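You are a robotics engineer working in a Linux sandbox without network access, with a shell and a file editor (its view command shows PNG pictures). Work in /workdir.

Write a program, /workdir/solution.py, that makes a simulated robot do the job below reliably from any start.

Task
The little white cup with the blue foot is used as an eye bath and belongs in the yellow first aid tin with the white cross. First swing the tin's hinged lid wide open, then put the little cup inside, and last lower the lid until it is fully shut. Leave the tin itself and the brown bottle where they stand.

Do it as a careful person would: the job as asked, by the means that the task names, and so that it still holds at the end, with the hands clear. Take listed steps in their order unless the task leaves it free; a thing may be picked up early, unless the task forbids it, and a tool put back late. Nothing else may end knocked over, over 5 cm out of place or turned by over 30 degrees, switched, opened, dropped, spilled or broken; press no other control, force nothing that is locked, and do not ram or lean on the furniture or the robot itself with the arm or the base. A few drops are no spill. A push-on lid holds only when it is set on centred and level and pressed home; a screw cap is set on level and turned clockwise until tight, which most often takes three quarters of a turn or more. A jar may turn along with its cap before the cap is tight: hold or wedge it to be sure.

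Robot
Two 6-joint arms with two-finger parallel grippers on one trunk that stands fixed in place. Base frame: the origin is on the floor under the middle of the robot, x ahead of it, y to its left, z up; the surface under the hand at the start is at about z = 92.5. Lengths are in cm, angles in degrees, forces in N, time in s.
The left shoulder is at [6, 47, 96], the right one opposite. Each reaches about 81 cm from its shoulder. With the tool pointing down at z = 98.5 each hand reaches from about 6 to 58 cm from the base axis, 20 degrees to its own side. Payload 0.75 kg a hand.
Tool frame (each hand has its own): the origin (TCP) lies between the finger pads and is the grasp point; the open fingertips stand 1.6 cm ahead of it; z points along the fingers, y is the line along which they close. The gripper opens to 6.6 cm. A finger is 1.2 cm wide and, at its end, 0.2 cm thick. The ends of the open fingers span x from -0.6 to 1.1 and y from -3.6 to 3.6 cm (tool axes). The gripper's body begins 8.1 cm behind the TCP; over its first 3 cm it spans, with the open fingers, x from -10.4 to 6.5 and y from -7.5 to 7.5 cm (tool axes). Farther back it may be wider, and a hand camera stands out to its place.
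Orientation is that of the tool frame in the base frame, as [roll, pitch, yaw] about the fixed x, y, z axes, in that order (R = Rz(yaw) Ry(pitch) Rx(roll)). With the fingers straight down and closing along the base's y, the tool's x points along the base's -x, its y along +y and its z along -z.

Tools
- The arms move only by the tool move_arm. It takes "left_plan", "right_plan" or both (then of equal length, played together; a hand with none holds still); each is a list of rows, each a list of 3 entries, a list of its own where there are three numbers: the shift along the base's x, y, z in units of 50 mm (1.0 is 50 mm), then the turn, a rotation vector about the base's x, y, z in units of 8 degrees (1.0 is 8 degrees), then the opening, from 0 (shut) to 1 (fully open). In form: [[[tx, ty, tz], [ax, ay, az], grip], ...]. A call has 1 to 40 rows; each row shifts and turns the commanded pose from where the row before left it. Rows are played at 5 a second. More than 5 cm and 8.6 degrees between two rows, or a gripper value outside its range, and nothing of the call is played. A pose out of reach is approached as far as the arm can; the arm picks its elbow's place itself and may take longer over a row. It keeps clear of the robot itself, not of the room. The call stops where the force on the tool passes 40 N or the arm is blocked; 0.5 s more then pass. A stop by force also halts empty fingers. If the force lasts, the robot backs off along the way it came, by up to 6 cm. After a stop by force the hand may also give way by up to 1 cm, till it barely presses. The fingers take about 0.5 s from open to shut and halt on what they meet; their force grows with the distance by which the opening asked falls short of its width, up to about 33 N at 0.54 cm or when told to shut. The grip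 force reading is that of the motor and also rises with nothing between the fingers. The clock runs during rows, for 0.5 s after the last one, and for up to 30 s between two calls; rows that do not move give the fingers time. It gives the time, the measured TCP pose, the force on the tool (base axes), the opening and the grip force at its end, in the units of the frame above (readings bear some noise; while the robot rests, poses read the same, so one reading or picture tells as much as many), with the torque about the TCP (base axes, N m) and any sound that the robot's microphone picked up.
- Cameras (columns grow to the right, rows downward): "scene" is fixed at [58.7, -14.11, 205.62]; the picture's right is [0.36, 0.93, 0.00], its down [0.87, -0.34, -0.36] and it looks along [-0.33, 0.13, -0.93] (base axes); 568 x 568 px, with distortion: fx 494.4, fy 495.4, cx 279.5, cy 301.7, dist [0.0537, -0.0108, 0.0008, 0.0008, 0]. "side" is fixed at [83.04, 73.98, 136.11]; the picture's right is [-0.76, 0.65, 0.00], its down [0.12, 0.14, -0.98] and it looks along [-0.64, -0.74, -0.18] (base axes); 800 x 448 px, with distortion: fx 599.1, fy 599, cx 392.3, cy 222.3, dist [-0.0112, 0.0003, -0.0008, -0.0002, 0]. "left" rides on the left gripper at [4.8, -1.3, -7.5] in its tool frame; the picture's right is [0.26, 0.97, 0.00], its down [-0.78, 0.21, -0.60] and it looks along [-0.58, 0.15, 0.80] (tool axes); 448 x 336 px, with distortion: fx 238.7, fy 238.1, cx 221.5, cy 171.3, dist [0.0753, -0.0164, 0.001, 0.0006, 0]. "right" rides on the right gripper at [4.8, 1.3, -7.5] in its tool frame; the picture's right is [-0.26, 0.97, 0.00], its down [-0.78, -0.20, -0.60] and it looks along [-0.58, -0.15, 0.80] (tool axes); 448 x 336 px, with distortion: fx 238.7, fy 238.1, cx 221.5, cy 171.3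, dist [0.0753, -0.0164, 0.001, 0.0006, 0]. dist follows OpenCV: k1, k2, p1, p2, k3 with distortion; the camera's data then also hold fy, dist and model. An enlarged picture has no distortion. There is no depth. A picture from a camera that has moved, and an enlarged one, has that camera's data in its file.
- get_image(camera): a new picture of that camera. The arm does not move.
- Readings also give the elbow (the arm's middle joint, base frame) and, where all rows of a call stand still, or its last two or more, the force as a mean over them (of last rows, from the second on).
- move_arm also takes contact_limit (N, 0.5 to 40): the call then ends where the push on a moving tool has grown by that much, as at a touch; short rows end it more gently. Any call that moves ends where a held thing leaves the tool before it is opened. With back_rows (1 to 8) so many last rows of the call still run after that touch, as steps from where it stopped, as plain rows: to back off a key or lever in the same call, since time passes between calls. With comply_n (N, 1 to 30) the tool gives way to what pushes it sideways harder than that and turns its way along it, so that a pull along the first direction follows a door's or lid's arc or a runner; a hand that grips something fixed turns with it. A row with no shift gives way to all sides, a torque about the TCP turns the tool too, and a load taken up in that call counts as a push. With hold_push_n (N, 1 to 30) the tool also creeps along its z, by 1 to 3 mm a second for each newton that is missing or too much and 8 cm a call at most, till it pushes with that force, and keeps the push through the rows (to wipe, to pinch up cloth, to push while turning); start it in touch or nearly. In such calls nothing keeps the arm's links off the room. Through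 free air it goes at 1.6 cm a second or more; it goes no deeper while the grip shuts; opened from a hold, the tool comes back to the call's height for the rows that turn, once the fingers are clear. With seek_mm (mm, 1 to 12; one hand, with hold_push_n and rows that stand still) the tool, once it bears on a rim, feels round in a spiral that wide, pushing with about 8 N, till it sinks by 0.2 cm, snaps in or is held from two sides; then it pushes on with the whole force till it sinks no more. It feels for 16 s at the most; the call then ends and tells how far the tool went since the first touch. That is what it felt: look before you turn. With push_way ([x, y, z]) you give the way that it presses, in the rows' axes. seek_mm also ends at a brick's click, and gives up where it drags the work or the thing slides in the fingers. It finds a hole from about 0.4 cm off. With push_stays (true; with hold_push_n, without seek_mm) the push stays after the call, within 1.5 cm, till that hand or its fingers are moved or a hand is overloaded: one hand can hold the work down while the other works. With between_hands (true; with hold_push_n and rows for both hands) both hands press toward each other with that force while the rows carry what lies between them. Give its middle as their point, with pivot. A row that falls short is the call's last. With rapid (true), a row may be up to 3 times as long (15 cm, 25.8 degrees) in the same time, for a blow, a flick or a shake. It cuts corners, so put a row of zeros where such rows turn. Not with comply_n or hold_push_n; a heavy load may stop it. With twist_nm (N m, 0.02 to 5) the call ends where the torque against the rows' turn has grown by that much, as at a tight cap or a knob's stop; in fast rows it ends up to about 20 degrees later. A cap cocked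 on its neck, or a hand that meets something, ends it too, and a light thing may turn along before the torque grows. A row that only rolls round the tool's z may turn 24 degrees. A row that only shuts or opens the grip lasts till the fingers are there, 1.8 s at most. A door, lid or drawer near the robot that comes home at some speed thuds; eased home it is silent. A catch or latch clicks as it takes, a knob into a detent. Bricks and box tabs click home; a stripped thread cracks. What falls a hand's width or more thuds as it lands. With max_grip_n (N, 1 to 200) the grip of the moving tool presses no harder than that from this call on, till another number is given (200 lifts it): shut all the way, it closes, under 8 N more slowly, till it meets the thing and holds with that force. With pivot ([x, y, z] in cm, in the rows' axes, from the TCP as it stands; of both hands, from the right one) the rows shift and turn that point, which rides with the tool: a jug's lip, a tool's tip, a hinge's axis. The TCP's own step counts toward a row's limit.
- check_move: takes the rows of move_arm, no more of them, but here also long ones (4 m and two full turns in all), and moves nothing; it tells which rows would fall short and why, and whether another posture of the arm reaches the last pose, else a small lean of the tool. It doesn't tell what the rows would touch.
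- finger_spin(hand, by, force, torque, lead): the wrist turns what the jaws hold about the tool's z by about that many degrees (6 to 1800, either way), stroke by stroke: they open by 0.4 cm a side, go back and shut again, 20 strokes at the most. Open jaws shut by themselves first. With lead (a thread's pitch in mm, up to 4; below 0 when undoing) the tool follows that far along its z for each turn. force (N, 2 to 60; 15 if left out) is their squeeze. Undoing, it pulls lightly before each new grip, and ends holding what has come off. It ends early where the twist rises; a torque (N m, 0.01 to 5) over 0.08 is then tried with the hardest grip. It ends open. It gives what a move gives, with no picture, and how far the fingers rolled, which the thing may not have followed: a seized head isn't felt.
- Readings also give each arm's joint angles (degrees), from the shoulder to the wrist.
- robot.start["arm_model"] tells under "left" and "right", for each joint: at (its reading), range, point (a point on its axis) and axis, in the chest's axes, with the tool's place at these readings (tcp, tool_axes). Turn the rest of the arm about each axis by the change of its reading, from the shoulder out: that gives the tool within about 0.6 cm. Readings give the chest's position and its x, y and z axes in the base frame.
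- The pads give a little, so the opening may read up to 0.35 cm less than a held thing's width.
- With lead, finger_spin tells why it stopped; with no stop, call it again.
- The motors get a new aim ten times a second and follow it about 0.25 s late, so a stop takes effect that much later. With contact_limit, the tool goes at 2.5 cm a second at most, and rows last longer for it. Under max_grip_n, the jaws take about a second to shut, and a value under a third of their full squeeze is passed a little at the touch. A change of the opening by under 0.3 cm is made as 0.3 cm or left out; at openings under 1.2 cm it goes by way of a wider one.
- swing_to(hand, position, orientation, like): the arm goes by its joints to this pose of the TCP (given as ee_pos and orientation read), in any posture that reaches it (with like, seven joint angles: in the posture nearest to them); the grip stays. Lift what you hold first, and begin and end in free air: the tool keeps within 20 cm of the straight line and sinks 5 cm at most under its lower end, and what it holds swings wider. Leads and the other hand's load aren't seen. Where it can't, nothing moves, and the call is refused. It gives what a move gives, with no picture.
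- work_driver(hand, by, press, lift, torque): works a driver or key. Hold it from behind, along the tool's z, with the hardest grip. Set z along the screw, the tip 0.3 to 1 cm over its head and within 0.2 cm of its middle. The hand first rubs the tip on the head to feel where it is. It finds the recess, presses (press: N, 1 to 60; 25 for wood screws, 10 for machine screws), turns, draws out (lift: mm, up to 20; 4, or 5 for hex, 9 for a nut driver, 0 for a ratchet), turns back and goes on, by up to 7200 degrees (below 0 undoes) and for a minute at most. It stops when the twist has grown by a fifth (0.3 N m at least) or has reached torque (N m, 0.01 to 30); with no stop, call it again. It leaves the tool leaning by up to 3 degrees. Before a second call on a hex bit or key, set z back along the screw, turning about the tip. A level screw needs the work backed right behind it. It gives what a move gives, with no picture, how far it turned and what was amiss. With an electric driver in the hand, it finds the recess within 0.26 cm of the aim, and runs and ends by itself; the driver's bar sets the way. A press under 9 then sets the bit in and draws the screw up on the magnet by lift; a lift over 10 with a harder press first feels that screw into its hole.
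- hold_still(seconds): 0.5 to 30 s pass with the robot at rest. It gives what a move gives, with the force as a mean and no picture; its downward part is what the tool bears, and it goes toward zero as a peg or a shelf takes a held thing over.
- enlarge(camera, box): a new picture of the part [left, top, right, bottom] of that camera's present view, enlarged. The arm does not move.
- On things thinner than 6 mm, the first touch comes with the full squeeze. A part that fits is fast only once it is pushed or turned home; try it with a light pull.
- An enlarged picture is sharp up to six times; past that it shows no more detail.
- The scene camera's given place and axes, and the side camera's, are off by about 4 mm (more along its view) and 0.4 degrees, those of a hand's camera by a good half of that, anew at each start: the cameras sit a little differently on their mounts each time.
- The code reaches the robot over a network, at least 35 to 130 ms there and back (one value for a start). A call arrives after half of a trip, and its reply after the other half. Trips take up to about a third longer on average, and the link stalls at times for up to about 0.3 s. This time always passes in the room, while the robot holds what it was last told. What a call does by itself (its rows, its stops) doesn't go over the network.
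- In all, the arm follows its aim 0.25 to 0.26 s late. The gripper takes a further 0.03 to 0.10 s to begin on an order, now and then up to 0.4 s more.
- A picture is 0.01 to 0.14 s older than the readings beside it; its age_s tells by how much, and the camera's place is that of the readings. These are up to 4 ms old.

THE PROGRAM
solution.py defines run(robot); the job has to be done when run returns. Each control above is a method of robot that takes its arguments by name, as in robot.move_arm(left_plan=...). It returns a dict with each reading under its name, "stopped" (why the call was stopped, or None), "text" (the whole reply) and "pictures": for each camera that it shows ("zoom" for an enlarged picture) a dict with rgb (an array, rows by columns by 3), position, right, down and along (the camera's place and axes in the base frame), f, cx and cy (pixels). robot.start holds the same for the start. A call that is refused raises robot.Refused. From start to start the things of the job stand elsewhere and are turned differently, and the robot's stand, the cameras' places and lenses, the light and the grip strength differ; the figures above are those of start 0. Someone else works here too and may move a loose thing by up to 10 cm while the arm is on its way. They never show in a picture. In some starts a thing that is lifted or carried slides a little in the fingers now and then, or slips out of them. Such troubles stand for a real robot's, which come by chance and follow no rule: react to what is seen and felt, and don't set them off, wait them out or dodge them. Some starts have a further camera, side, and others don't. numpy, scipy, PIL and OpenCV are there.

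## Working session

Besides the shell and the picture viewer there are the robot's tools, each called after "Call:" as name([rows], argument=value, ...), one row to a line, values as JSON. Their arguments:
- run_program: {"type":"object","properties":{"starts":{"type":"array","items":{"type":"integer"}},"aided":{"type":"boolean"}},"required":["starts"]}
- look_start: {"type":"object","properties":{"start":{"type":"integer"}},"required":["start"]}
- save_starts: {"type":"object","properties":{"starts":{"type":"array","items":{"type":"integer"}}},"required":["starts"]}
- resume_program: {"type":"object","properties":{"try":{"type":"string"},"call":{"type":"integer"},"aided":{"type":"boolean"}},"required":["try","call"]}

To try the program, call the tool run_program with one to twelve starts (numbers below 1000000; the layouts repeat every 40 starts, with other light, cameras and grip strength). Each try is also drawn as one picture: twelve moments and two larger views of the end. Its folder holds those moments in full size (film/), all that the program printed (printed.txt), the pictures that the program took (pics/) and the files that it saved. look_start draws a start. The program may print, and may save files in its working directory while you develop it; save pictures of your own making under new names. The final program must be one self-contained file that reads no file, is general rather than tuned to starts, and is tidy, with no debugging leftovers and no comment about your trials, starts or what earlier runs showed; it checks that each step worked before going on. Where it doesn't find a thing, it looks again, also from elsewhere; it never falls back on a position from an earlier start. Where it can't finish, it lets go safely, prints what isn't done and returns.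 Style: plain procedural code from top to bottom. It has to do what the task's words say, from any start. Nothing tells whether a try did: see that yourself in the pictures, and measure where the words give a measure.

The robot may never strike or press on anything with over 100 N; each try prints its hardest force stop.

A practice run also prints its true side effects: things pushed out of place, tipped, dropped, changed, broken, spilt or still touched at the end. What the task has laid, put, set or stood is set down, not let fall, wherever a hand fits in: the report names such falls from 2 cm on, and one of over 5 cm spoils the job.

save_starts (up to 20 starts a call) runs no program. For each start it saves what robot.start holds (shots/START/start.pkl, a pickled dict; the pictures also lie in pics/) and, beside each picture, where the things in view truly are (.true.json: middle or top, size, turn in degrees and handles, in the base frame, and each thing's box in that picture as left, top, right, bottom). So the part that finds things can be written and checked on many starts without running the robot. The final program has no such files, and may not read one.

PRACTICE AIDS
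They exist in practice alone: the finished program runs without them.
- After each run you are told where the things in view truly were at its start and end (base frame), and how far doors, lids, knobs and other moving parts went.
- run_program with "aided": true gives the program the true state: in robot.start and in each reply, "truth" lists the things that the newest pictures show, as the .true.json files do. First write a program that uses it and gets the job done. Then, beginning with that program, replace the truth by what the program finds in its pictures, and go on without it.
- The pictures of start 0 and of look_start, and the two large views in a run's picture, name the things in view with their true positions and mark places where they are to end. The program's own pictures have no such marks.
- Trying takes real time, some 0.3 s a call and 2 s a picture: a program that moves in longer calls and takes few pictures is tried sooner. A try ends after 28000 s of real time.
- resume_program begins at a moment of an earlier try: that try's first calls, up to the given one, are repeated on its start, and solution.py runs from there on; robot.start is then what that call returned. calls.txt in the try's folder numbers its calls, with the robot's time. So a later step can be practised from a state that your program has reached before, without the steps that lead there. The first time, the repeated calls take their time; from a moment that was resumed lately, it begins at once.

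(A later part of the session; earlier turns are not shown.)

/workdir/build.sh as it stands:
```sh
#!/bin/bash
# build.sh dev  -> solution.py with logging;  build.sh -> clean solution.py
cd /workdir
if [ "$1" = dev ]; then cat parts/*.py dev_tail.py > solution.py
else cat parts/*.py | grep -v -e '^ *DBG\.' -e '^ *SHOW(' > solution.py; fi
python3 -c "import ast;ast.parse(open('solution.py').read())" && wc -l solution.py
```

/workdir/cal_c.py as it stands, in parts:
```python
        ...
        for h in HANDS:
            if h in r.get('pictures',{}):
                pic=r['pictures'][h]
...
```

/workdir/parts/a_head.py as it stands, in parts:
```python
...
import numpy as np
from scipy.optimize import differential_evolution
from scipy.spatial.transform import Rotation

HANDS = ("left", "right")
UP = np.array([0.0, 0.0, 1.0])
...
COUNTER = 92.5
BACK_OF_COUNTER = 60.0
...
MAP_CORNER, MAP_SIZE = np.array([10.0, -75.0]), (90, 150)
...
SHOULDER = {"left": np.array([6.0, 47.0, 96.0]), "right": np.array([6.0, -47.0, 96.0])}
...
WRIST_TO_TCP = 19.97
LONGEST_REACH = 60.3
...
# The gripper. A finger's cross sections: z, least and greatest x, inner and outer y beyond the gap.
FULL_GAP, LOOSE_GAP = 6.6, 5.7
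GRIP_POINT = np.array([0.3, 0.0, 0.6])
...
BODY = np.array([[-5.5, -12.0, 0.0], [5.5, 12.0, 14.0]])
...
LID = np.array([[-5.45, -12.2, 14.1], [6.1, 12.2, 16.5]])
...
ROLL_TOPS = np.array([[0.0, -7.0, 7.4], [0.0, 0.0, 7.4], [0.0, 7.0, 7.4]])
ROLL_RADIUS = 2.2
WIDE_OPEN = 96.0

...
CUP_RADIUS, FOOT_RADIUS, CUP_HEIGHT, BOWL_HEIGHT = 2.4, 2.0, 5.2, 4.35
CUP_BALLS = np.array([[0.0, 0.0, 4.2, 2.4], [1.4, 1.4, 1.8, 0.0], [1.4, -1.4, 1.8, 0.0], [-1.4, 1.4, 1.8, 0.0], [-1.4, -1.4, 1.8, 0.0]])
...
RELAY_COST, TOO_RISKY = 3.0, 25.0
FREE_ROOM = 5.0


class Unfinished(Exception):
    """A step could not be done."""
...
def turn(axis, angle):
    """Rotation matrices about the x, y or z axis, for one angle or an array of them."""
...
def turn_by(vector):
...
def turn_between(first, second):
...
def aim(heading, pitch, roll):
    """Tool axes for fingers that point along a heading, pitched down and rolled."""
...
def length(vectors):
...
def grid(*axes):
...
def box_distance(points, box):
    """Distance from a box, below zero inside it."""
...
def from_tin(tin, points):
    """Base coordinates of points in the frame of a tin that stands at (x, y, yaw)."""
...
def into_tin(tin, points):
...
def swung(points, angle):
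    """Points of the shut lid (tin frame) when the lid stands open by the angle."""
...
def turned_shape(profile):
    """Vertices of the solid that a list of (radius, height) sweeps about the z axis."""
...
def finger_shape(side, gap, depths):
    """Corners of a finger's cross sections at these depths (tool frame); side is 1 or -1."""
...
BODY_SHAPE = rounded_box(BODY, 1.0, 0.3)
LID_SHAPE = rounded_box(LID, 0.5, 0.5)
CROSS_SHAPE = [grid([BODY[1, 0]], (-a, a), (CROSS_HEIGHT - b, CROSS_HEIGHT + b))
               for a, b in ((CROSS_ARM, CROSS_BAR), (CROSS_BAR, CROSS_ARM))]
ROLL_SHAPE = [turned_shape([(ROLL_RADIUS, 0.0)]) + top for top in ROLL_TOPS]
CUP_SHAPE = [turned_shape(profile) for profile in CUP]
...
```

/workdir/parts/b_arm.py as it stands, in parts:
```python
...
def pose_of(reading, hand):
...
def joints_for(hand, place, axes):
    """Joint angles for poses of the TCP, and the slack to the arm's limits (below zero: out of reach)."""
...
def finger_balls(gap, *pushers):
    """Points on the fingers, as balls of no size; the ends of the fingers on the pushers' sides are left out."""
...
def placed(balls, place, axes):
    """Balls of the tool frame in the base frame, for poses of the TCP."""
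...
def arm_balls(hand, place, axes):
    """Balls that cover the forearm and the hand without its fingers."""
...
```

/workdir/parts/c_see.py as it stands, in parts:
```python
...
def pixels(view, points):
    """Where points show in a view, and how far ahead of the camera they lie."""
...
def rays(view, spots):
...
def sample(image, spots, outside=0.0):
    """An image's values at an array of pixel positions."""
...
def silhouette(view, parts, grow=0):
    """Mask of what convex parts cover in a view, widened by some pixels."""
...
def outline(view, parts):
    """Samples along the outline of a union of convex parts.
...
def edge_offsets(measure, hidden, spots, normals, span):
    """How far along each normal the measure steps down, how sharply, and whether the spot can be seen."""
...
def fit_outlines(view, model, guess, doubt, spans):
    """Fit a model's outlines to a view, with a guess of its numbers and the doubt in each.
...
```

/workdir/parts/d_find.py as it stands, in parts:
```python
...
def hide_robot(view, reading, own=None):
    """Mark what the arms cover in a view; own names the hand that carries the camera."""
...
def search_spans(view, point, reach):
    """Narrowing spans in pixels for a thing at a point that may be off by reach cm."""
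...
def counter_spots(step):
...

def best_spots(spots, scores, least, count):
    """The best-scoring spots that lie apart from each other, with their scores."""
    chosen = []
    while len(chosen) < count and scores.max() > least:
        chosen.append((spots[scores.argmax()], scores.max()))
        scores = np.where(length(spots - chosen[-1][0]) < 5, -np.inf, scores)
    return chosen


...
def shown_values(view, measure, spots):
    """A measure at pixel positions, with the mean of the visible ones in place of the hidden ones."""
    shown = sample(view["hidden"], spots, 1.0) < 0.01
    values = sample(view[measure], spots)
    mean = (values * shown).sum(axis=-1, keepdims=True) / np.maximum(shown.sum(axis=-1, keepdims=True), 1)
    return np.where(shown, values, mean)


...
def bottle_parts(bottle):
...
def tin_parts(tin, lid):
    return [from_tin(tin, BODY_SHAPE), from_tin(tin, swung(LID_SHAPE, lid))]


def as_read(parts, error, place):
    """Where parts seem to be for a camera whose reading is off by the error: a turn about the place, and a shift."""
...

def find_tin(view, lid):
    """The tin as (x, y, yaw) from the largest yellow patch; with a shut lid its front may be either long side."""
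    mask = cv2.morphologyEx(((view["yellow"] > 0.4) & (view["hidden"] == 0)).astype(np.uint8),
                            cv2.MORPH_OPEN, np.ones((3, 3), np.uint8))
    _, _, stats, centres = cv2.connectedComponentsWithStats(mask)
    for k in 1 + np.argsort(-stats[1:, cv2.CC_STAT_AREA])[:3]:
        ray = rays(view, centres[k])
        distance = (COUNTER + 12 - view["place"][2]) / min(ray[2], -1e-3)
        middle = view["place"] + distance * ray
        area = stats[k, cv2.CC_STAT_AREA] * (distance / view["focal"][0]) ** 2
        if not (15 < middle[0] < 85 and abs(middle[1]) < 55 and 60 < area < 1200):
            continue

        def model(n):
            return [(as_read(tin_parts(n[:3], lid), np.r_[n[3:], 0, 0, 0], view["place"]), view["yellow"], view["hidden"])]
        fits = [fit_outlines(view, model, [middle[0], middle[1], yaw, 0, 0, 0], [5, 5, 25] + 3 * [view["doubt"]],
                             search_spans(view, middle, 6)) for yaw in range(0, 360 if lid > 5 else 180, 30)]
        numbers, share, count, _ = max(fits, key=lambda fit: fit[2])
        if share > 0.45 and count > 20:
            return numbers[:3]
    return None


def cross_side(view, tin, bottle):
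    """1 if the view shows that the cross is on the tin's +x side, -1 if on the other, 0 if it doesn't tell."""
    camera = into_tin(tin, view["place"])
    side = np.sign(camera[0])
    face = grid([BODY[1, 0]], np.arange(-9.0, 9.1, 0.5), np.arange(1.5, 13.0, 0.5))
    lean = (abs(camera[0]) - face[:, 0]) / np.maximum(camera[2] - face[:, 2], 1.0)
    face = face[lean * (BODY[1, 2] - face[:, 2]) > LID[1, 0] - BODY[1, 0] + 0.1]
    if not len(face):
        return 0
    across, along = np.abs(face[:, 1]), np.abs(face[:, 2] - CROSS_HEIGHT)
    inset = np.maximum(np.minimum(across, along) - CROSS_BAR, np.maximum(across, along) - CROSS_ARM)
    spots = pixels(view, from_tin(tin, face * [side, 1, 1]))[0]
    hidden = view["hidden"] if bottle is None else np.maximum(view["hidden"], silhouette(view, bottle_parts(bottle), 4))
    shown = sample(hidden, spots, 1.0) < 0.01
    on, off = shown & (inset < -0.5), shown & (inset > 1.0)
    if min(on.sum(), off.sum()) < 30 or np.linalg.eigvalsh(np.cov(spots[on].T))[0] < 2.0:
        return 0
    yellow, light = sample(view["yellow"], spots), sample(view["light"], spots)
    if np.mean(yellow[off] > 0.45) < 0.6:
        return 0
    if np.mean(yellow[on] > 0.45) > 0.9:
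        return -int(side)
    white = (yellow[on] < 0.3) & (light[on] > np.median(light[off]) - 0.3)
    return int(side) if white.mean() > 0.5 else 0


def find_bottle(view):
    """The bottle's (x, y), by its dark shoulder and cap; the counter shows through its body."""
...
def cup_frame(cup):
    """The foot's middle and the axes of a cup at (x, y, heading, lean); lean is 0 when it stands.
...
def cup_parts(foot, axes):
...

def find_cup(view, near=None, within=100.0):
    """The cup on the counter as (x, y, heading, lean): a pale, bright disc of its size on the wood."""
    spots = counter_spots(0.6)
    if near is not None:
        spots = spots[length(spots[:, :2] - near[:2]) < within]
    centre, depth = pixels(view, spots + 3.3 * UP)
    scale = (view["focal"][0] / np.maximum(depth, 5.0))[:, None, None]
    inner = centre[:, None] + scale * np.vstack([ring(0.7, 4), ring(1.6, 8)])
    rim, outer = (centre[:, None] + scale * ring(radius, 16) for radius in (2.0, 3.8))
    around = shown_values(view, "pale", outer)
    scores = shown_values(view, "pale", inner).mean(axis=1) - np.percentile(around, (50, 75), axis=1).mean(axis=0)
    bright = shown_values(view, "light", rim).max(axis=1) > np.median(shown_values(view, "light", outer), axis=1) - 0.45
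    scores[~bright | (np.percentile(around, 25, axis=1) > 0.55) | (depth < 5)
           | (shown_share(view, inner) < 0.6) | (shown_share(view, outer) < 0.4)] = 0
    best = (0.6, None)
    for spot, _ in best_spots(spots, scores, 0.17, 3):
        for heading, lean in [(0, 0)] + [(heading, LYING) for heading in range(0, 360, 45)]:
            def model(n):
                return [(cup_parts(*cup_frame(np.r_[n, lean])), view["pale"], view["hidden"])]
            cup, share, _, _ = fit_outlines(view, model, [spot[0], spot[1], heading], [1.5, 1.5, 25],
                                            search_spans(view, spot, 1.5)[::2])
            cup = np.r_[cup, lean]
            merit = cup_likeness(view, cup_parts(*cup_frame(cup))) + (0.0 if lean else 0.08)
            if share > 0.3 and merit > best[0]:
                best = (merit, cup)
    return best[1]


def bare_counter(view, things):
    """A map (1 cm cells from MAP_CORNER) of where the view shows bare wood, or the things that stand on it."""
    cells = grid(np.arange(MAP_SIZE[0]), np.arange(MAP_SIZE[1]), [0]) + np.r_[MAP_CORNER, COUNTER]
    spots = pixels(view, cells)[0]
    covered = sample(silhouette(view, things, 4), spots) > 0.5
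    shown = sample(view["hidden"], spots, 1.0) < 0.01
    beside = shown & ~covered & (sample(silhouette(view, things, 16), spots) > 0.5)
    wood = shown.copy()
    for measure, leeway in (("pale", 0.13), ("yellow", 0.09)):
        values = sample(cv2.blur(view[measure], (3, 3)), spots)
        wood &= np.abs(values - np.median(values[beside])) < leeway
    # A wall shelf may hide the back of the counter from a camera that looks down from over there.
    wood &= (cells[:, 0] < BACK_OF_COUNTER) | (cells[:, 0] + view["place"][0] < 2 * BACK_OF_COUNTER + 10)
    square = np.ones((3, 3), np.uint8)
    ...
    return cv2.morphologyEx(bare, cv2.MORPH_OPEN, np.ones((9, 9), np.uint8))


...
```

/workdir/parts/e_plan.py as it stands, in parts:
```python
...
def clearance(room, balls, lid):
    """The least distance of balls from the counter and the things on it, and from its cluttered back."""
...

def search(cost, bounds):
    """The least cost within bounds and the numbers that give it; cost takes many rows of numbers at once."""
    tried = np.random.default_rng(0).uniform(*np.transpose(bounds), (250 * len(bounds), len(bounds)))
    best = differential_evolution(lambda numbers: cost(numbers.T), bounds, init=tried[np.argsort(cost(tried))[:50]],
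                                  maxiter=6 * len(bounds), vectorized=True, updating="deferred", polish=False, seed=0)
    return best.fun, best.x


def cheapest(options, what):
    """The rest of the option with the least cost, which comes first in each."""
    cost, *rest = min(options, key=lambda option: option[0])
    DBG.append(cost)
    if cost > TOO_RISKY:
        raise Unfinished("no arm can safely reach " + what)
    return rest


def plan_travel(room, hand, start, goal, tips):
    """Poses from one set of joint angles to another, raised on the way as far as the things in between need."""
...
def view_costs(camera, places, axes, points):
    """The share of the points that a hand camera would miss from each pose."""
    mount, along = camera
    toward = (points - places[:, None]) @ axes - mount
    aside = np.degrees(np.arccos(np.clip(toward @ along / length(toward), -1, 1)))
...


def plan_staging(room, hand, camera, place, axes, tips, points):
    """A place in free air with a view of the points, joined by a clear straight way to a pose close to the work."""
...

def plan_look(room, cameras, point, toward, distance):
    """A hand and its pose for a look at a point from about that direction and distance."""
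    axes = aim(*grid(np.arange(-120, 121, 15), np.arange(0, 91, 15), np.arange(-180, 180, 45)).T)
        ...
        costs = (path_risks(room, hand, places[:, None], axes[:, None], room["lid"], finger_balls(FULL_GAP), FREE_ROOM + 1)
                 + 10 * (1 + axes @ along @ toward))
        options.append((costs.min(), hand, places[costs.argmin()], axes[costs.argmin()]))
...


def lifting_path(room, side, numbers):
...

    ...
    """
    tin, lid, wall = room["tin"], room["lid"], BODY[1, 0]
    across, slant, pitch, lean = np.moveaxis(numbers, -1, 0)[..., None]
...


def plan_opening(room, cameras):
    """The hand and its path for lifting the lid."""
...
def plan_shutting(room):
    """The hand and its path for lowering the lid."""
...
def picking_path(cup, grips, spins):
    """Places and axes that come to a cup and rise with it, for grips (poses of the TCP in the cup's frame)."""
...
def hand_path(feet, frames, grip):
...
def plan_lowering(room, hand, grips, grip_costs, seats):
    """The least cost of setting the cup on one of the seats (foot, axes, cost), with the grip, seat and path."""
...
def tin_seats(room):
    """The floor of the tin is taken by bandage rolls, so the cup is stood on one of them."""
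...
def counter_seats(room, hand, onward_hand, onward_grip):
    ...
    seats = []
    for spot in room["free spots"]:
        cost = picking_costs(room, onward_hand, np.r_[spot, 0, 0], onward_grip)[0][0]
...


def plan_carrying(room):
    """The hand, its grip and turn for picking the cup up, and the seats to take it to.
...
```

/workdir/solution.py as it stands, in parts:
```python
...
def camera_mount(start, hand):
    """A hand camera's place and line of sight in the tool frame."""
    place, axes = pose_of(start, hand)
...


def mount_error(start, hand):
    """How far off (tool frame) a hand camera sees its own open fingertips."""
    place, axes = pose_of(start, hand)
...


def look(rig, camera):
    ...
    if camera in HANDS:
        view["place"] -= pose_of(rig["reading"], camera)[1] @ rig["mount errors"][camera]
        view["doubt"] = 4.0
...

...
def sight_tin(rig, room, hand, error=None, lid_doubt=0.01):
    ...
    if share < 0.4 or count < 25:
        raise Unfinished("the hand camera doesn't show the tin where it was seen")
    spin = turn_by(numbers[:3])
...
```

```bash
cd /workdir; python3 - <<'E'
import re
p='parts/a_head.py';s=open(p).read()
s=s.replace("from scipy.optimize import differential_evolution\n","")
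s=s.replace("WIDE_OPEN = 96.0","WIDE_OPEN, OPEN_ENOUGH, SHUT_ENOUGH = 96.0, 88.0, 2.0")
s=s.replace("ROLL_SHAPE = [turned_shape([(ROLL_RADIUS, 0.0)]) + top for top in ROLL_TOPS]",
"""HINGE_SHAPE = grid((-6.0, -5.0), (-11.0, 11.0), (13.5, 14.6))
MOUTH_SHAPE = grid((-4.9, 4.9), (-11.2, 11.2), [BODY[1, 2]])
ROLL_SHAPE = [turned_shape([(ROLL_RADIUS, 0.0), (ROLL_RADIUS, -7.0)]) + top for top in ROLL_TOPS]""")
s=s.replace("FREE_ROOM = 5.0","FREE_ROOM = 5.0\nMOST_ROUNDS = 14")
open(p,'w').write(s)

p='parts/e_plan.py';s=open(p).read()
a=s.index("def search(");b=s.index("def cheapest(")
s=s[:a]+'''def search(cost, bounds):
    """The least cost within bounds and the numbers that give it; cost takes many rows of numbers at once.

    The best of many random guesses are improved by random steps, and fewer of them are kept in each round.
    """
    random, (low, high), size = np.random.default_rng(0), np.transpose(bounds), len(bounds)
    best = random.uniform(low, high, (300 * size, size))
    costs = cost(best)
    for kept in np.geomspace(9 * size, 3, 4 * size).astype(int):
        order, shape = np.argsort(costs)[:kept], (36 * size // kept, kept, size)
        steps = random.normal(size=shape) * 10 ** random.uniform(-2.2, -0.5, shape) * (random.random(shape) < 0.6)
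        tried = np.clip(best[order] + steps * (high - low), low, high)
        costs = np.vstack([costs[order], cost(tried.reshape(-1, size)).reshape(-1, kept)])
        best, costs = np.vstack([best[None, order], tried])[costs.argmin(axis=0), np.arange(kept)], costs.min(axis=0)
    return costs.min(), best[costs.argmin()]


'''+s[b:]
s=s.replace('''def plan_look(room, cameras, point, toward, distance):
    """A hand and its pose for a look at a point from about that direction and distance."""''','''def plan_look(room, cameras, point, directions, distance):
    """A hand and its pose for a look at a point from about one of these directions."""
    directions = np.array(directions) / length(directions)[:, None]''')
s=s.replace("10 * (1 + axes @ along @ toward))","10 * (1 + (axes @ along @ directions.T).min(axis=1)))")
s=s.replace('tin, lid, wall = room["tin"], room["lid"], BODY[1, 0]','tin, lid, wall = room["tin"], room["lid"], BODY[1, 0] - room["depth"]')
open(p,'w').write(s)

p='parts/d_find.py';s=open(p).read()
a=s.index("def find_tin(");b=s.index("def cross_side(")
s=s[:a]+'''def find_tin(view, yaws, lids):
    """The tin as (x, y, yaw, lid angle) from the largest yellow patch, begun from each of these yaws and lid angles."""
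    mask = cv2.morphologyEx(((view["yellow"] > 0.4) & (view["hidden"] == 0)).astype(np.uint8),
                            cv2.MORPH_OPEN, np.ones((3, 3), np.uint8))
    _, _, stats, centres = cv2.connectedComponentsWithStats(mask)

    def model(numbers):
        parts = as_read(tin_parts(numbers[:3], numbers[3]), np.r_[numbers[4:], 0, 0, 0], view["place"])
        return [(parts, view["yellow"], view["hidden"])]

    for k in 1 + np.argsort(-stats[1:, cv2.CC_STAT_AREA])[:3]:
        ray = rays(view, centres[k])
        distance = (COUNTER + 12 - view["place"][2]) / min(ray[2], -1e-3)
        middle = view["place"] + distance * ray
        area = stats[k, cv2.CC_STAT_AREA] * (distance / view["focal"][0]) ** 2
        if 15 < middle[0] < 85 and abs(middle[1]) < 55 and 60 < area < 1200:
            doubt = [5, 5, 25, 8 if len(lids) > 1 else 0.01] + 3 * [view["doubt"]]
            fits = [fit_outlines(view, model, np.r_[middle[:2], guess, 0, 0, 0], doubt, search_spans(view, middle, 6))
                    for guess in grid(yaws, lids)]
            numbers, share, count, _ = max(fits, key=lambda fit: fit[1] * fit[2])
            SHOW(view, model, numbers, share, count, _, "find")
            if share > 0.45 and count > 20:
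                return numbers[:4]
    return None


'''+s[b:]
s=s.replace('''    return [from_tin(tin, BODY_SHAPE), from_tin(tin, swung(LID_SHAPE, lid))]''','''    return [from_tin(tin, part) for part in (BODY_SHAPE, swung(LID_SHAPE, lid), HINGE_SHAPE)[:3 if lid > 45 else 2]]''')
a=s.index("def bare_counter(")
s=s[:a]+'''def shows_cup_inside(view, tin, lid):
    """Whether a patch of the cup's white or blue shows through the open tin's mouth."""
    mouth = silhouette(view, [from_tin(tin, MOUTH_SHAPE)]) > 0
    shown = mouth & (view["hidden"] == 0) & (silhouette(view, tin_parts(tin, lid)[1:2], 3) == 0)
    scale = view["focal"][0] / length(from_tin(tin, ROLL_TOPS[1]) - view["place"])
    patch = cv2.blur((shown & (view["pale"] > 0.72)).astype(np.float32), (int(3 * scale),) * 2)
    DBG.append(("inside", patch.max()))
    return patch.max() > 0.6


def counter_maps(view, things):
    """The distance of each cell (1 cm, from MAP_CORNER) from the clutter at the back, and spots with bare wood around."""
    x, y = np.indices(MAP_SIZE) + MAP_CORNER[:, None, None]
    spots = pixels(view, np.stack([x, y, np.full(MAP_SIZE, COUNTER)], axis=-1))[0]
    covered = sample(silhouette(view, things, 4), spots) > 0.5
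    wood = sample(view["hidden"], spots, 1.0) < 0.01
    beside = wood & ~covered & (sample(silhouette(view, things, 16), spots) > 0.5)
    for measure, leeway in (("pale", 0.13), ("yellow", 0.09)):
        values = sample(cv2.blur(view[measure], (3, 3)), spots)
        wood &= np.abs(values - np.median(values[beside])) < leeway
    # A wall shelf may hide the back of the counter from a camera that looks down from over there.
    wood &= (x < BACK_OF_COUNTER) | (x + view["place"][0] < 2 * BACK_OF_COUNTER + 10)
    bare = cv2.morphologyEx((wood | covered).astype(np.uint8), cv2.MORPH_CLOSE, np.ones((3, 3), np.uint8))
    bare = cv2.morphologyEx(bare, cv2.MORPH_OPEN, np.ones((9, 9), np.uint8))
    clutter = (bare == 0) & (x >= BACK_OF_COUNTER) & (y <= y[bare > 0].max(initial=0.0))
    apart, inside, from_edge, from_things = (cv2.distanceTransform(mask.astype(np.uint8), cv2.DIST_L2, 5)
                                             for mask in (~clutter, clutter, bare, ~covered))
    free = (from_edge > 5) & (from_things > 3) & (x % 4 == 0) & (y % 5 == 0) & (x < BACK_OF_COUNTER) & (np.abs(y) < 35)
    return apart - inside, np.c_[x[free], y[free]]
'''+"\n\n"
s=s.replace('''def find_cup(view, near=None, within=100.0):
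    """The cup on the counter as (x, y, heading, lean): a pale, bright disc of its size on the wood."""
    spots = counter_spots(0.6)
    if near is not None:
        spots = spots[length(spots[:, :2] - near[:2]) < within]
''','''def find_cup(view, spots):
    """The cup as (x, y, heading, lean): a pale, bright disc of its size on the wood at one of these spots."""
''')
s=s.replace('''def best_spots(''','''def spots_near(thing, radius):
    offsets = grid(*2 * [np.arange(-radius, radius, 0.5)])
    return np.c_[thing[:2] + offsets, np.full(len(offsets), COUNTER)][length(offsets) < radius]


def best_spots(''')
open(p,'w').write(s)
E
cat > parts/f_move.py <<'E'
# ---------------------------------------------------------------- moving

def command(rig, hand, poses, rest=0):
    """Lead the tool through poses, counted from where it is read, so that each call also takes up the arm's sag."""
    place, axes = pose_of(rig["reading"], hand)
    grip, rows = rig["gaps"][hand] / FULL_GAP, []
    for next_place, next_axes in poses:
        shift, spin = next_place - place, turn_between(axes, next_axes)
        count = int(max(length(shift) / 3.5, length(spin) / 7.5)) + 1
        rows += [[(shift / count / 5).tolist(), (spin / count / 8).tolist(), grip]] * count
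        place, axes = next_place, next_axes
    rows += [[[0.0] * 3, [0.0] * 3, grip]] * rest
    for first in range(0, len(rows), 40):
        rig["reading"] = rig["robot"].move_arm(**{hand + "_plan": rows[first:first + 40]})
        if rig["grips"][hand] is not None and rig["reading"][hand + "_gripper_width"] < LEAST_HELD:
            rig["grips"][hand] = None
            raise Unfinished("the cup slipped out of the fingers")
        if rig["reading"]["stopped"]:
            raise Unfinished(f"the {hand} arm was stopped ({rig['reading']['stopped']})")


def set_gap(rig, hand, gap):
    rig["gaps"][hand], rig["grips"][hand] = gap, None
    command(rig, hand, [], rest=4)
    return rig["reading"][hand + "_gripper_width"]


def off_by(rig, hand, place, axes):
    """How far the tool is read from a pose, with five degrees counted as a centimetre."""
    now_place, now_axes = pose_of(rig["reading"], hand)
    return np.hypot(length(place - now_place), length(turn_between(now_axes, axes)) / 5)


def settle(rig, hand, place, axes, tolerance):
    """Go to a pose and correct toward the tolerance, without building up a hard push on what may be in the way."""
    pushed = 0.0
    for _ in range(5):
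        command(rig, hand, [(place, axes)])
        off = off_by(rig, hand, place, axes)
        pushed += off
        if off < tolerance or pushed > 4.0:
            break
    if off > 2.5:
        raise Unfinished(f"the {hand} arm doesn't get where it should")


def true_pose(rig, hand):
    """The hand's pose after allowing for its error: a turn about its wrist, and a shift."""
    (place, axes), error = pose_of(rig["reading"], hand), rig["errors"][hand]
    true_axes = turn_by(error[:3]) @ axes
    return place - error[3:] + WRIST_TO_TCP * (true_axes - axes)[:, 2], true_axes


def reading_for(rig, hand, place, axes):
    """The reading at which the hand truly has this pose; at full stretch it is leaned a little toward the shoulder."""
    error = rig["errors"][hand]
    read_axes = turn_by(-error[:3]) @ axes
    place = place + error[3:] + WRIST_TO_TCP * (read_axes - axes)[:, 2]
    for _ in range(12):
        wrist = place - WRIST_TO_TCP * read_axes[:, 2] - SHOULDER[hand]
        if length(wrist) > LONGEST_REACH - 0.3:
            about = np.cross(read_axes[:, 2], wrist)
            read_axes = turn_by(0.5 * about / length(about)) @ read_axes
    return place, read_axes


def creep(rig, hand, places, axes, step, tolerance):
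    """Go through true poses in short straight steps, catching up at each of them."""
    place, now_axes = true_pose(rig, hand)
    for next_place, next_axes in zip(places, np.broadcast_to(axes, (len(places), 3, 3))):
        shift, spin = next_place - place, turn_between(now_axes, next_axes)
        count = int(max(length(shift), length(spin) / 5) / step) + 1
        for share in np.arange(1, count + 1) / count:
            settle(rig, hand, *reading_for(rig, hand, place + share * shift, turn_by(share * spin) @ now_axes), tolerance)
        place, now_axes = next_place, next_axes


def touch_down(rig, hand):
    """Lower the hand in small steps until it has borne on something for five of them, then ease the push."""
    heights = []
    while len(heights) < 6 or (heights[-6] - heights[-1] > 0.3 and len(heights) < 24):
        place, axes = pose_of(rig["reading"], hand)
        command(rig, hand, [(place - 0.25 * UP, axes)])
        heights.append(pose_of(rig["reading"], hand)[0][2])
    DBG.append(("heights", np.array(heights)))
    place, axes = pose_of(rig["reading"], hand)
    command(rig, hand, [(place + 0.8 * UP, axes)])


def cup_in_hand(grip):
    """The cup's foot and axes in the tool frame, for a grip (the TCP's pose in the cup's frame)."""
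    return -grip[0] @ grip[1], grip[1].T


def tips_of(rig, hand):
    """Balls that cover a hand's fingers and what they hold."""
    fingers, grip = finger_balls(rig["reading"][hand + "_gripper_width"]), rig["grips"][hand]
    if grip is None:
        return fingers
    return np.vstack([fingers, placed(np.vstack([CUP_BALLS, [0.0, 0.0, 1.0, FOOT_RADIUS]]), *cup_in_hand(grip))])


def travel(rig, room, hand, place, axes):
    """Go to a pose in free air on a way that keeps clear of everything."""
    rig["errors"][hand] = np.zeros(6)
    for _ in range(3):
        start, goal = (joints_for(hand, *pose)[0] for pose in (pose_of(rig["reading"], hand), (place, axes)))
        poses = plan_travel(room, hand, start, goal, tips_of(rig, hand))
        way = np.cumsum([0] + [length(b[0] - a[0]) / 2 + length(turn_between(a[1], b[1])) / 5 for a, b in zip(poses, poses[1:])])
        command(rig, hand, [poses[k] for k in np.flatnonzero(np.diff(way // 1)) + 1] + [(place, axes)], rest=1)
        if off_by(rig, hand, place, axes) < 4:
            return settle(rig, hand, place, axes, 0.7)
    raise Unfinished(f"the {hand} arm doesn't get where it should")


def park(rig, room, hands=HANDS):
    """Take hands back to where they began, out of the cameras' way, and open them if they are empty."""
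    for hand in hands:
        place, axes = pose_of(rig["robot"].start, hand)
        if off_by(rig, hand, place, axes) > 3:
            travel(rig, room, hand, place, axes)
        if rig["grips"][hand] is None and rig["gaps"][hand] < FULL_GAP:
            set_gap(rig, hand, FULL_GAP)


def go(rig, room, hand, place, axes):
    """Bring one hand to a pose in free air, with the other one out of its way."""
    park(rig, room, [other for other in HANDS if other != hand])
    travel(rig, room, hand, place, axes)


def come_near(rig, room, hand, place, axes, points):
    """Bring a hand to free air near a pose at the work, with these points in its camera's view."""
    go(rig, room, hand, plan_staging(room, hand, rig["cameras"][hand], place, axes, tips_of(rig, hand), points), axes)
    rig["at work"] = hand


def withdraw(rig, room, points=None):
    """Draw the hand that is at the work straight back into free air, if asked with these points in view."""
    hand = rig["at work"]
    if hand is not None:
        place, axes = true_pose(rig, hand)
        creep(rig, hand, [plan_staging(room, hand, rig["cameras"][hand], place, axes, tips_of(rig, hand), points)], axes, 2.5, 1.2)
        rig["at work"] = None


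E
cat > parts/g_look.py <<'E'
# ---------------------------------------------------------------- looking

def camera_mount(start, hand):
    """A hand camera's place and line of sight in the tool frame."""
    place, axes = pose_of(start, hand)
    picture = start["pictures"][hand]
    return (picture["position"] - place) @ axes, picture["along"] @ axes


def in_tool_frame(view, place, axes):
    return dict(view, place=(view["place"] - place) @ axes, axes=view["axes"] @ axes)


def mount_error(start, hand):
    """How far off (tool frame) a hand camera sees its own open fingertips."""
    view = in_tool_frame(make_view(start["pictures"][hand]), *pose_of(start, hand))
    hidden = np.maximum(view["hidden"], silhouette(view, [finger_shape(side, FULL_GAP, (-1.8, -4.5, -7.0)) for side in (1, -1)], 6))
    offset, share, _, _ = fit_outlines(
        view, lambda n: [([finger_shape(side, FULL_GAP, (1.6, -2.3)) + n for side in (1, -1)], -view["light"], hidden)],
        np.zeros(3), [0.3] * 3, (16, 12, 8, 5, 3, 3))
    return offset if share > 0.5 else np.zeros(3)


def sight_grip(rig, hand, view):
    """Find how the cup sits in the fingers by now, and mark what it hides."""
    own = in_tool_frame(view, *pose_of(rig["reading"], hand))
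    place, axes = rig["grips"][hand]

    def grip_of(numbers):
        spin = turn("y", numbers[0]) @ turn("x", numbers[1])
        return spin @ (place - BOWL_HEIGHT * UP) + BOWL_HEIGHT * UP + numbers[2:], spin @ axes

    def model(numbers):
        return [(cup_parts(*cup_in_hand(grip_of(numbers))), own["pale"], own["hidden"])]

    fits = [fit_outlines(own, model, [nod, 0, 0, 0, 0], [8, 3, 0.6, 0.15, 0.6], (24, 16, 10, 6, 3, 3)) for nod in (0, -20, 20)]
    numbers, share, count, _ = max(fits, key=lambda fit: fit[2])
    SHOW(own, model, numbers, share, count, _, "grip")
    if share > 0.5:
        rig["grips"][hand] = grip_of(numbers)
    view["hidden"] = np.maximum(view["hidden"], silhouette(own, cup_parts(*cup_in_hand(rig["grips"][hand])), 6))


def look(rig, camera):
    """A camera's view, with what the robot hides in it."""
    view = make_view(rig["robot"].get_image(camera=camera)["pictures"][camera])
    if camera in HANDS:
        view["place"] -= pose_of(rig["reading"], camera)[1] @ rig["mount errors"][camera]
        view["doubt"] = 4.0
    hide_robot(view, rig["reading"], camera)
    if rig["grips"].get(camera) is not None:
        sight_grip(rig, camera, view)
    return view


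def look_closer(rig, view, parts):
    """An enlarged view of these parts from the scene camera, or its whole view if they are out of it."""
    spots = pixels(view, np.vstack(parts))[0]
    size = np.array(view["light"].shape[::-1])
    low, high = np.clip([spots.min(axis=0) - 40, spots.max(axis=0) + 40], 0, size).astype(int).tolist()
    if min(high[0] - low[0], high[1] - low[1]) < 40:
        return view
    view = make_view(rig["robot"].enlarge(camera="scene", box=low + high)["pictures"]["zoom"])
    hide_robot(view, rig["reading"])
    return view


def look_from(rig, room, point, directions, distance):
    """Bring a hand camera to look at a point from about one of these directions; gives the hand."""
    hand, place, axes = plan_look(room, rig["cameras"], point, directions, distance)
    go(rig, room, hand, place, axes)
    return hand


def wrist_of(rig, hand):
    place, axes = pose_of(rig["reading"], hand)
    return place - WRIST_TO_TCP * axes[:, 2]


def put_right(rig, hand, view):
    """A hand camera's view from where that camera truly is."""
    error, wrist = rig["errors"][hand], wrist_of(rig, hand)
    spin = turn_by(error[:3])
    return dict(view, place=wrist + spin @ (view["place"] - wrist) - error[3:], axes=view["axes"] @ spin.T)


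def sight_tin(rig, room, hand, view, lids=None):
    """Fit the tin in a hand camera's view to learn the hand's error against it, and the lid's angle from these guesses.

    With no error known yet, the fit is begun from several turns of the hand. Tells whether the tin was seen.
    """
    tin, wrist = room["tin"], wrist_of(rig, hand)
    camera = into_tin(tin, view["place"])

    def model(numbers):
        parts = as_read(tin_parts(tin, numbers[6]), numbers, wrist)
        hidden = view["hidden"]
        if room["bottle"] is not None and length(room["bottle"] - view["place"][:2]) < length(camera[:2]) + 5:
            hidden = np.maximum(hidden, silhouette(view, as_read(bottle_parts(room["bottle"]), numbers, wrist), 8))
        layers = [(parts, view["yellow"], hidden)]
        if room["front known"] and camera[0] > BODY[1, 0] + 2:
            layers.append((as_read([from_tin(tin, bar) for bar in CROSS_SHAPE], numbers, wrist), -view["yellow"], hidden))
        if room["lid"] > OPEN_ENOUGH and not room["cup inside"]:
            beyond = 1 - silhouette(view, as_read([from_tin(tin, MOUTH_SHAPE)], numbers, wrist))
            layers.append((as_read([from_tin(tin, roll) for roll in ROLL_SHAPE], numbers, wrist), view["pale"],
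                           np.max([hidden, beyond, silhouette(view, parts[1:2])], axis=0)))
        return layers

    if rig["errors"][hand].any():
        guesses, doubt, spans = [rig["errors"][hand]], [1, 1, 1, 0.4, 0.4, 0.4], (20, 12, 8, 5, 3, 3)
    else:
        guesses = np.c_[np.vstack([np.zeros(3), 4.5 * np.eye(3), -4.5 * np.eye(3)]), np.zeros((7, 3))]
        doubt, spans = [3.5, 3.5, 3.5, 1.2, 1.2, 1.0], (40, 28, 18, 12, 8, 5, 3, 3)
    lid_doubt = 5.0 if lids else 1.5 if room["lid"] else 0.01
    fits = [fit_outlines(view, model, np.r_[guess, lid], doubt + [lid_doubt], spans) for guess in guesses for lid in lids or [room["lid"]]]
    numbers, share, count, _ = max(fits, key=lambda fit: fit[1] * fit[2])
    SHOW(view, model, numbers, share, count, _, "tin")
    if share < 0.45 or count < 25:
        return False
    rig["errors"][hand] = numbers[:6]
    if lids:
        room["lid"] = float(numbers[6]) if numbers[6] > SHUT_ENOUGH else 0.0
    return True


def check_tin(rig, room, hand, lids=None):
    """Take a hand camera's view, which has to show the tin; gives that view put right."""
    view = look(rig, hand)
    if not sight_tin(rig, room, hand, view, lids):
        raise Unfinished("the hand camera doesn't show the tin where it was seen")
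    return put_right(rig, hand, view)


def check_cup(rig, room, hand):
    """Fit the cup in a hand camera's view to learn the hand's error against it. The cup has to be where it was seen."""
    view, cup, wrist = look(rig, hand), room["cup"], wrist_of(rig, hand)
    guess, doubt, before = rig["errors"][hand], [2, 2, 2, 0.6, 0.6, 0.6], true_pose(rig, hand)[0]
    first = not guess.any()
    if first:
        seen = find_cup(view, spots_near(cup, 5.0))
        if seen is None:
            room["not the cup"].append(cup)
            raise Unfinished("the cup isn't where it was seen")
        guess, doubt = np.r_[np.zeros(3), seen[:2] - cup[:2], 0.0], [4, 4, 4, 1.5, 1.5, 1.5]

    def model(numbers):
        return [(as_read(cup_parts(*cup_frame(cup)), numbers, wrist), view["pale"], view["hidden"])]

    error, share, count, _ = fit_outlines(view, model, guess, doubt, (24, 16, 10, 6, 3, 3))
    SHOW(view, model, error, share, count, _, "cup")
    if share < 0.55 or count < 20:
        raise Unfinished("the cup isn't as it was seen")
    earlier, rig["errors"][hand] = rig["errors"][hand], error
    if not first and length(true_pose(rig, hand)[0] - before) > 1.2:
        rig["errors"][hand] = earlier
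        raise Unfinished("the cup has moved")


def lookouts(rig, room, scene):
    """The scene camera's view, then views of one part of the counter after another from a hand camera high above it."""
    yield scene
    for x, y in ((46, -25), (46, 25), (50, 0), (50, -45), (50, 45)):
        hand = look_from(rig, room, np.array([x, y, COUNTER]), [[-0.3, 0, 1]], 42)
        view = look(rig, hand)
        yield put_right(rig, hand, view) if room["tin"] is not None and sight_tin(rig, room, hand, view) else view


def look_for(rig, room, scene, finder):
    """What a finder makes of the first view in which it finds anything, or None."""
    return next((found for found in map(finder, lookouts(rig, room, scene)) if found is not None), None)


def survey_tin(rig, room, scene):
    """Find the tin; where it was seen before, it keeps its front."""
    known = room["tin"] is not None
    yaws = room["tin"][2] + np.array([-25, 0, 25]) if known else np.arange(0, 180, 30)
    lids = (0, 25, 50, 75, WIDE_OPEN) if room["lid touched"] else (0,)
    found = look_for(rig, room, scene, lambda view: find_tin(view, yaws, lids))
    if found is None:
        raise Unfinished("the tin is nowhere to be seen")
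    room["tin"] = found[:3]
    return found[3]


def survey_front(rig, room, scene):
    """The lid's lip is over the cross: find which long side has it, by a hand camera if need be."""
    tin = room["tin"]
    side = cross_side(look_closer(rig, scene, tin_parts(tin, 0)), tin, room["bottle"])
    for slant in (0, 35, -35):
        if not side:
            outward = turn("z", tin[2] + slant)[:, 0]
            hand = look_from(rig, room, from_tin(tin, [0, 0, 9]), [outward + 0.8 * UP, 0.8 * UP - outward], 32)
            side = cross_side(check_tin(rig, room, hand), tin, room["bottle"])
    if not side:
        raise Unfinished("the cross on the tin is nowhere to be seen")
    room["tin"], room["front known"] = tin + [0, 0, 90 - 90 * side], True


def survey_lid(rig, room, seen):
    """Settle the lid's angle. Seen from above, only a wide open lid is sure; else a hand camera looks from lower down."""
    if min(seen, room["lid"]) > OPEN_ENOUGH:
        room["lid"] = seen
    else:
        directions = turn("z", room["tin"][2] + np.arange(-90, 91, 15))[..., 0] + 0.3 * UP
        hand = look_from(rig, room, from_tin(room["tin"], [0, 0, 13]), directions, 30)
        check_tin(rig, room, hand, sorted({0.0, 12.0, seen, room["lid"]}))


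def survey_cup(rig, room, scene):
    """Find the cup on the counter or, once it has been carried, in the open tin."""
    tin, spots = room["tin"], counter_spots(0.6)
    spots = spots[box_distance(into_tin(tin, spots + UP), BODY) > 1.5]
    for place in room["not the cup"]:
        spots = spots[length(spots[:, :2] - place[:2]) > 1.5]
    room["cup"] = find_cup(scene, spots)
    if room["cup"] is not None:
        closer = find_cup(look_closer(rig, scene, cup_parts(*cup_frame(room["cup"]))), spots_near(room["cup"], 2.0))
        room["cup"] = room["cup"] if closer is None else closer
    if room["cup carried"]:
        room["cup inside"] = shows_cup_inside(look_closer(rig, scene, tin_parts(tin, room["lid"])), tin, room["lid"])
        if not room["cup inside"] and room["cup"] is None:
            hand = look_from(rig, room, from_tin(tin, ROLL_TOPS[1]), [UP + 0.2 * turn("z", tin[2])[:, 0]], 32)
            room["cup inside"] = shows_cup_inside(check_tin(rig, room, hand), tin, room["lid"])
    if room["cup inside"]:
        room["cup"] = None
    elif room["cup"] is None:
        room["cup"] = look_for(rig, room, scene, lambda view: find_cup(view, spots))
        if room["cup"] is None:
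            room["not the cup"] = []
            raise Unfinished("the cup is nowhere to be seen")


def survey(rig, room):
    """With both hands out of the way, see where everything is and how far the job has got."""
    park(rig, room)
    scene = look(rig, "scene")
    lid = survey_tin(rig, room, scene)
    bottle = find_bottle(scene) if room["front known"] else look_for(rig, room, scene, find_bottle)
    room["bottle"] = room["bottle"] if bottle is None else bottle
    things = tin_parts(room["tin"], lid) + ([] if room["bottle"] is None else bottle_parts(room["bottle"]))
    cup = find_cup(scene, counter_spots(0.6))
    room["clutter"], room["free spots"] = counter_maps(scene, things + ([] if cup is None else cup_parts(*cup_frame(cup))))
    if not room["front known"]:
        survey_front(rig, room, scene)
    if room["lid touched"]:
        survey_lid(rig, room, lid)
    if not room["cup inside"] and holder(rig) is None:
        survey_cup(rig, room, scene)


def holder(rig):
    return next((hand for hand in HANDS if rig["grips"][hand] is not None), None)


E
cat > parts/h_job.py <<'E'
# ---------------------------------------------------------------- the job

def tin_corners(room):
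    return from_tin(room["tin"], np.vstack([grid(*BODY.T), swung(grid(*LID.T), room["lid"])[4:]]))


def open_lid(rig, room):
    """Hook the lower fingertip under the lid's lip and take it round the hinge."""
    hand, places, axes, lids = plan_opening(room, rig["cameras"])
    come_near(rig, room, hand, places[0], axes[0], tin_corners(room))
    check_tin(rig, room, hand)
    creep(rig, hand, places[:2], axes[:2], 2.5, 0.6)
    check_tin(rig, room, hand)
    creep(rig, hand, places[2:3], axes[2:3], 0.5, 0.25)
    check_tin(rig, room, hand)
    room["lid touched"] = True
    creep(rig, hand, places[3:7], axes[3:7], 0.5, 0.2)
    room["lid"] = lids[6]
    check_tin(rig, room, hand, [lids[0], lids[6]])
    if room["lid"] < lids[6] - 8:
        room["depth"] = min(room["depth"] + 0.25, 0.75)
        raise Unfinished("the fingertip missed the lid's lip")
    for place, tool_axes, room["lid"] in zip(places[7:], axes[7:], lids[7:]):
        creep(rig, hand, [place], tool_axes, 1.2, 0.5)
    withdraw(rig, room)


def pick_cup(rig, room):
    """Take the cup by its bowl and lift it; gives the hand and the seats that it is meant for."""
    hand, grip, spin, seats = plan_carrying(room)
    places, axes = picking_path(room["cup"], grip, spin)
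    come_near(rig, room, hand, places[0], axes, np.vstack(cup_parts(*cup_frame(room["cup"])))[::12])
    check_cup(rig, room, hand)
    creep(rig, hand, places[:2], axes, 2.0, 0.4)
    check_cup(rig, room, hand)
    creep(rig, hand, places[2:3], axes, 1.0, 0.25)
    check_cup(rig, room, hand)
    creep(rig, hand, places[2:3], axes, 1.0, 0.25)
    if set_gap(rig, hand, 0.0) < LEAST_HELD:
        set_gap(rig, hand, FULL_GAP)
        raise Unfinished("the fingers missed the cup")
    rig["grips"][hand], room["cup"], room["cup carried"] = grip, None, True
    creep(rig, hand, places[3:], axes, 2.5, 1.0)
    look(rig, hand)
    withdraw(rig, room)
    return hand, seats


def lowering_poses(rig, hand, path, planned_grip):
    """The hand's poses for the cup's path, as the cup sits in the fingers by now."""
    grip = rig["grips"][hand]
    if length(grip[0] - planned_grip[0]) > 1.0 or length(turn_between(grip[1], planned_grip[1])) > 10:
        raise Unfinished("the cup has shifted in the fingers")
    return hand_path(*path, grip)


def set_cup_down(rig, room, hand, seats):
    """Lower the cup onto the best of the seats, let go and leave the way the hand came."""
    grip = rig["grips"][hand]
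    cost, _, seat, path = plan_lowering(room, hand, [part[None] for part in grip], np.zeros(1), seats)
    if cost > TOO_RISKY:
        raise Unfinished("the cup can't be set down safely")
    in_tin = seat[0][2] > COUNTER + 5
    places, axes = hand_path(*path, grip)
    come_near(rig, room, hand, places[0], axes[0], tin_corners(room))
    if in_tin:
        check_tin(rig, room, hand)
    else:
        sight_tin(rig, room, hand, look(rig, hand))
    for k in (0, 2):
        places, axes = lowering_poses(rig, hand, path, grip)
        creep(rig, hand, places[max(k - 1, 0):k + 1], axes[max(k - 1, 0):k + 1], 1.5, 0.45)
        sight_tin(rig, room, hand, look(rig, hand))
    places, axes = lowering_poses(rig, hand, path, grip)
    if in_tin:
        creep(rig, hand, places[3:], axes[3:], 0.8, 0.25)
    else:
        creep(rig, hand, places[3:4], axes[3:4], 1.5, 0.45)
        touch_down(rig, hand)
        room["cup"] = np.r_[seat[0][:2], 0, 0]
    set_gap(rig, hand, LOOSE_GAP if in_tin else FULL_GAP)
    creep(rig, hand, places[3:0:-1], axes[3:0:-1], 1.0, 0.5)
    withdraw(rig, room)


def carry_cup(rig, room):
    hand = holder(rig)
    if hand is None:
        set_cup_down(rig, room, *pick_cup(rig, room))
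    else:
        set_cup_down(rig, room, hand, tin_seats(room) + [(*cup_frame(np.r_[spot, 0, 0]), 12.0) for spot in room["free spots"]])


def shut_lid(rig, room):
    """Push the lid round its hinge with the shut fingers, ease it home and press it lightly."""
    hand, places, axes, lids = plan_shutting(room)
    come_near(rig, room, hand, places[0], axes[0], tin_corners(room))
    check_tin(rig, room, hand)
    set_gap(rig, hand, 0.0)
    creep(rig, hand, places[:1], axes[:1], 2.5, 0.6)
    sight_tin(rig, room, hand, look(rig, hand))
    for place, tool_axes, room["lid"] in zip(places[1:-1], axes[1:-1], lids[1:-1]):
        creep(rig, hand, [place], tool_axes, 1.5 if room["lid"] > 12 else 0.35, 0.5)
    touch_down(rig, hand)
    creep(rig, hand, places[-1:], axes[-1:], 2.5, 1.0)
    withdraw(rig, room)


def steps_left(rig, room):
    """The steps that are still to do, in their order."""
    steps = [(open_lid, "opening the lid"), (carry_cup, "putting the cup into the tin"), (shut_lid, "shutting the lid")]
    if room["cup inside"]:
        return steps[2:] if room["lid"] > SHUT_ENOUGH else []
    return steps[1:] if room["lid"] > OPEN_ENOUGH or holder(rig) else steps


def attempt(action, rig, room):
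    """Run an action, and tell whether it got through."""
    try:
        action(rig, room)
    except (Unfinished, rig["robot"].Refused) as trouble:
        print("Trouble:", trouble)
        return False
    return True


def let_go(rig, room):
    """Stand a cup that is still in the hand on the counter."""
    if holder(rig) and len(room["free spots"]):
        set_cup_down(rig, room, holder(rig), [(*cup_frame(np.r_[spot, 0, 0]), 0.0) for spot in room["free spots"]])


def run(robot):
    start = robot.start
    rig = {"robot": robot, "reading": start, "at work": None,
           "gaps": dict.fromkeys(HANDS, FULL_GAP), "grips": dict.fromkeys(HANDS), "errors": dict.fromkeys(HANDS, np.zeros(6)),
           "cameras": {hand: camera_mount(start, hand) for hand in HANDS},
           "mount errors": {hand: mount_error(start, hand) for hand in HANDS}}
    room = {"tin": None, "front known": False, "lid": 0.0, "lid touched": False, "depth": 0.0, "bottle": None,
            "cup": None, "cup carried": False, "cup inside": False, "not the cup": [],
            "clutter": BACK_OF_COUNTER - MAP_CORNER[0] - np.indices(MAP_SIZE, np.float32)[0], "free spots": []}
    steps = steps_left(rig, room)
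    for _ in range(MOST_ROUNDS):
        if attempt(survey, rig, room):
            steps = steps_left(rig, room)
            if not steps:
                break
            attempt(steps[0][0], rig, room)
        attempt(withdraw, rig, room)
    for action in (let_go, withdraw, park):
        attempt(action, rig, room)
    print("Not done: " + ", ".join(name for _, name in steps) if steps else "The cup is in the tin and the lid is shut.")
E
python3 - <<'E'
p='/workdir/parts/a_head.py';s=open(p).read()
s=s.replace("FULL_GAP, LOOSE_GAP = 6.6, 5.7","FULL_GAP, LOOSE_GAP, LEAST_HELD = 6.6, 5.7, 3.0")
open(p,'w').write(s)
p='/workdir/parts/e_plan.py';s=open(p).read()
s=s.replace('''    mount, along = camera
    toward''','''    if points is None:
        return 0.0
    mount, along = camera
    toward''')
open(p,'w').write(s)
p='/workdir/parts/f_move.py';s=open(p).read()
s=s.replace('''def withdraw(rig, room, points=None):
    """Draw the hand that is at the work straight back into free air, if asked with these points in view."""''','''def withdraw(rig, room):
    """Draw the hand that is at the work straight back into free air."""''').replace("tips_of(rig, hand), points)], axes, 2.5, 1.2)","tips_of(rig, hand), None)], axes, 2.5, 1.2)")
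open(p,'w').write(s)
E
cat > dev_tail.py <<'E'


# ======================= development logging (not in the final program)
import functools, pickle, traceback, time as _time
np.set_printoptions(suppress=True, precision=2, linewidth=200)
class _Dbg(list):
    def append(self, x):
        list.append(self, x)
        if isinstance(x, tuple) and x[0] in ("inside", "heights"): print("   ", *x)
DBG = _Dbg()
LOG = {"n": 0, "truth": {}, "moves": [], "fits": [], "calls": 0, "last": None}
_make_view = make_view
def make_view(picture):
    view = _make_view(picture); view["pic"] = picture
    return view
def SHOW(view, model, numbers, share, count, cov, name):
    pic = view["pic"]; rgb = pic["rgb"]
    if pic.get("dist") is not None:
        rgb = cv2.undistort(rgb, np.array([[pic["f"], 0, pic["cx"]], [0, pic["fy"], pic["cy"]], [0, 0, 1]]), np.array(pic["dist"]))
    im = np.ascontiguousarray(rgb[:, :, ::-1]); per = []
    for parts, m, h in model(numbers):
        a, b, t, n = outline(view, parts); c = pixels(view, np.vstack(parts))[0]; sp = c[a] * (1 - t) + c[b] * t
        o, pk, vis = edge_offsets(m, h, sp, n, 4)
        per.append(f"{np.sum(vis & (abs(o) < 1.5) & (pk > .095))}/{vis.sum()}")
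        for p, oo, k, v in zip(sp, o, pk, vis):
            if np.abs(p).max() < 2000:
                col = (128, 128, 128) if not v else (0, 255, 0) if abs(oo) < 1.5 and k > .095 else (255, 0, 255)
                cv2.circle(im, tuple((p * 8).astype(int).tolist()), 8, col, -1, cv2.LINE_AA, 3)
    LOG["n"] += 1
    cv2.imwrite(f"fit{LOG['n']:02d}_{name}.png", im)
    print(f"  FIT {LOG['n']} {name} {np.asarray(numbers)} share {share:.2f} {' '.join(per)} sd {np.sqrt(np.diag(cov)).round(1)} #{LOG['calls']}")
class _Robot:
    def __init__(self, robot): self.r = robot; self.start = robot.start; self.Refused = robot.Refused; LOG["last"] = {k: v for k, v in robot.start.items() if k not in ("pictures", "truth")}
    def __getattr__(self, name):
        def call(**kw):
            LOG["calls"] += 1
            out = getattr(self.r, name)(**kw)
            for t in out.get("truth") or []:
                key = t["name"]
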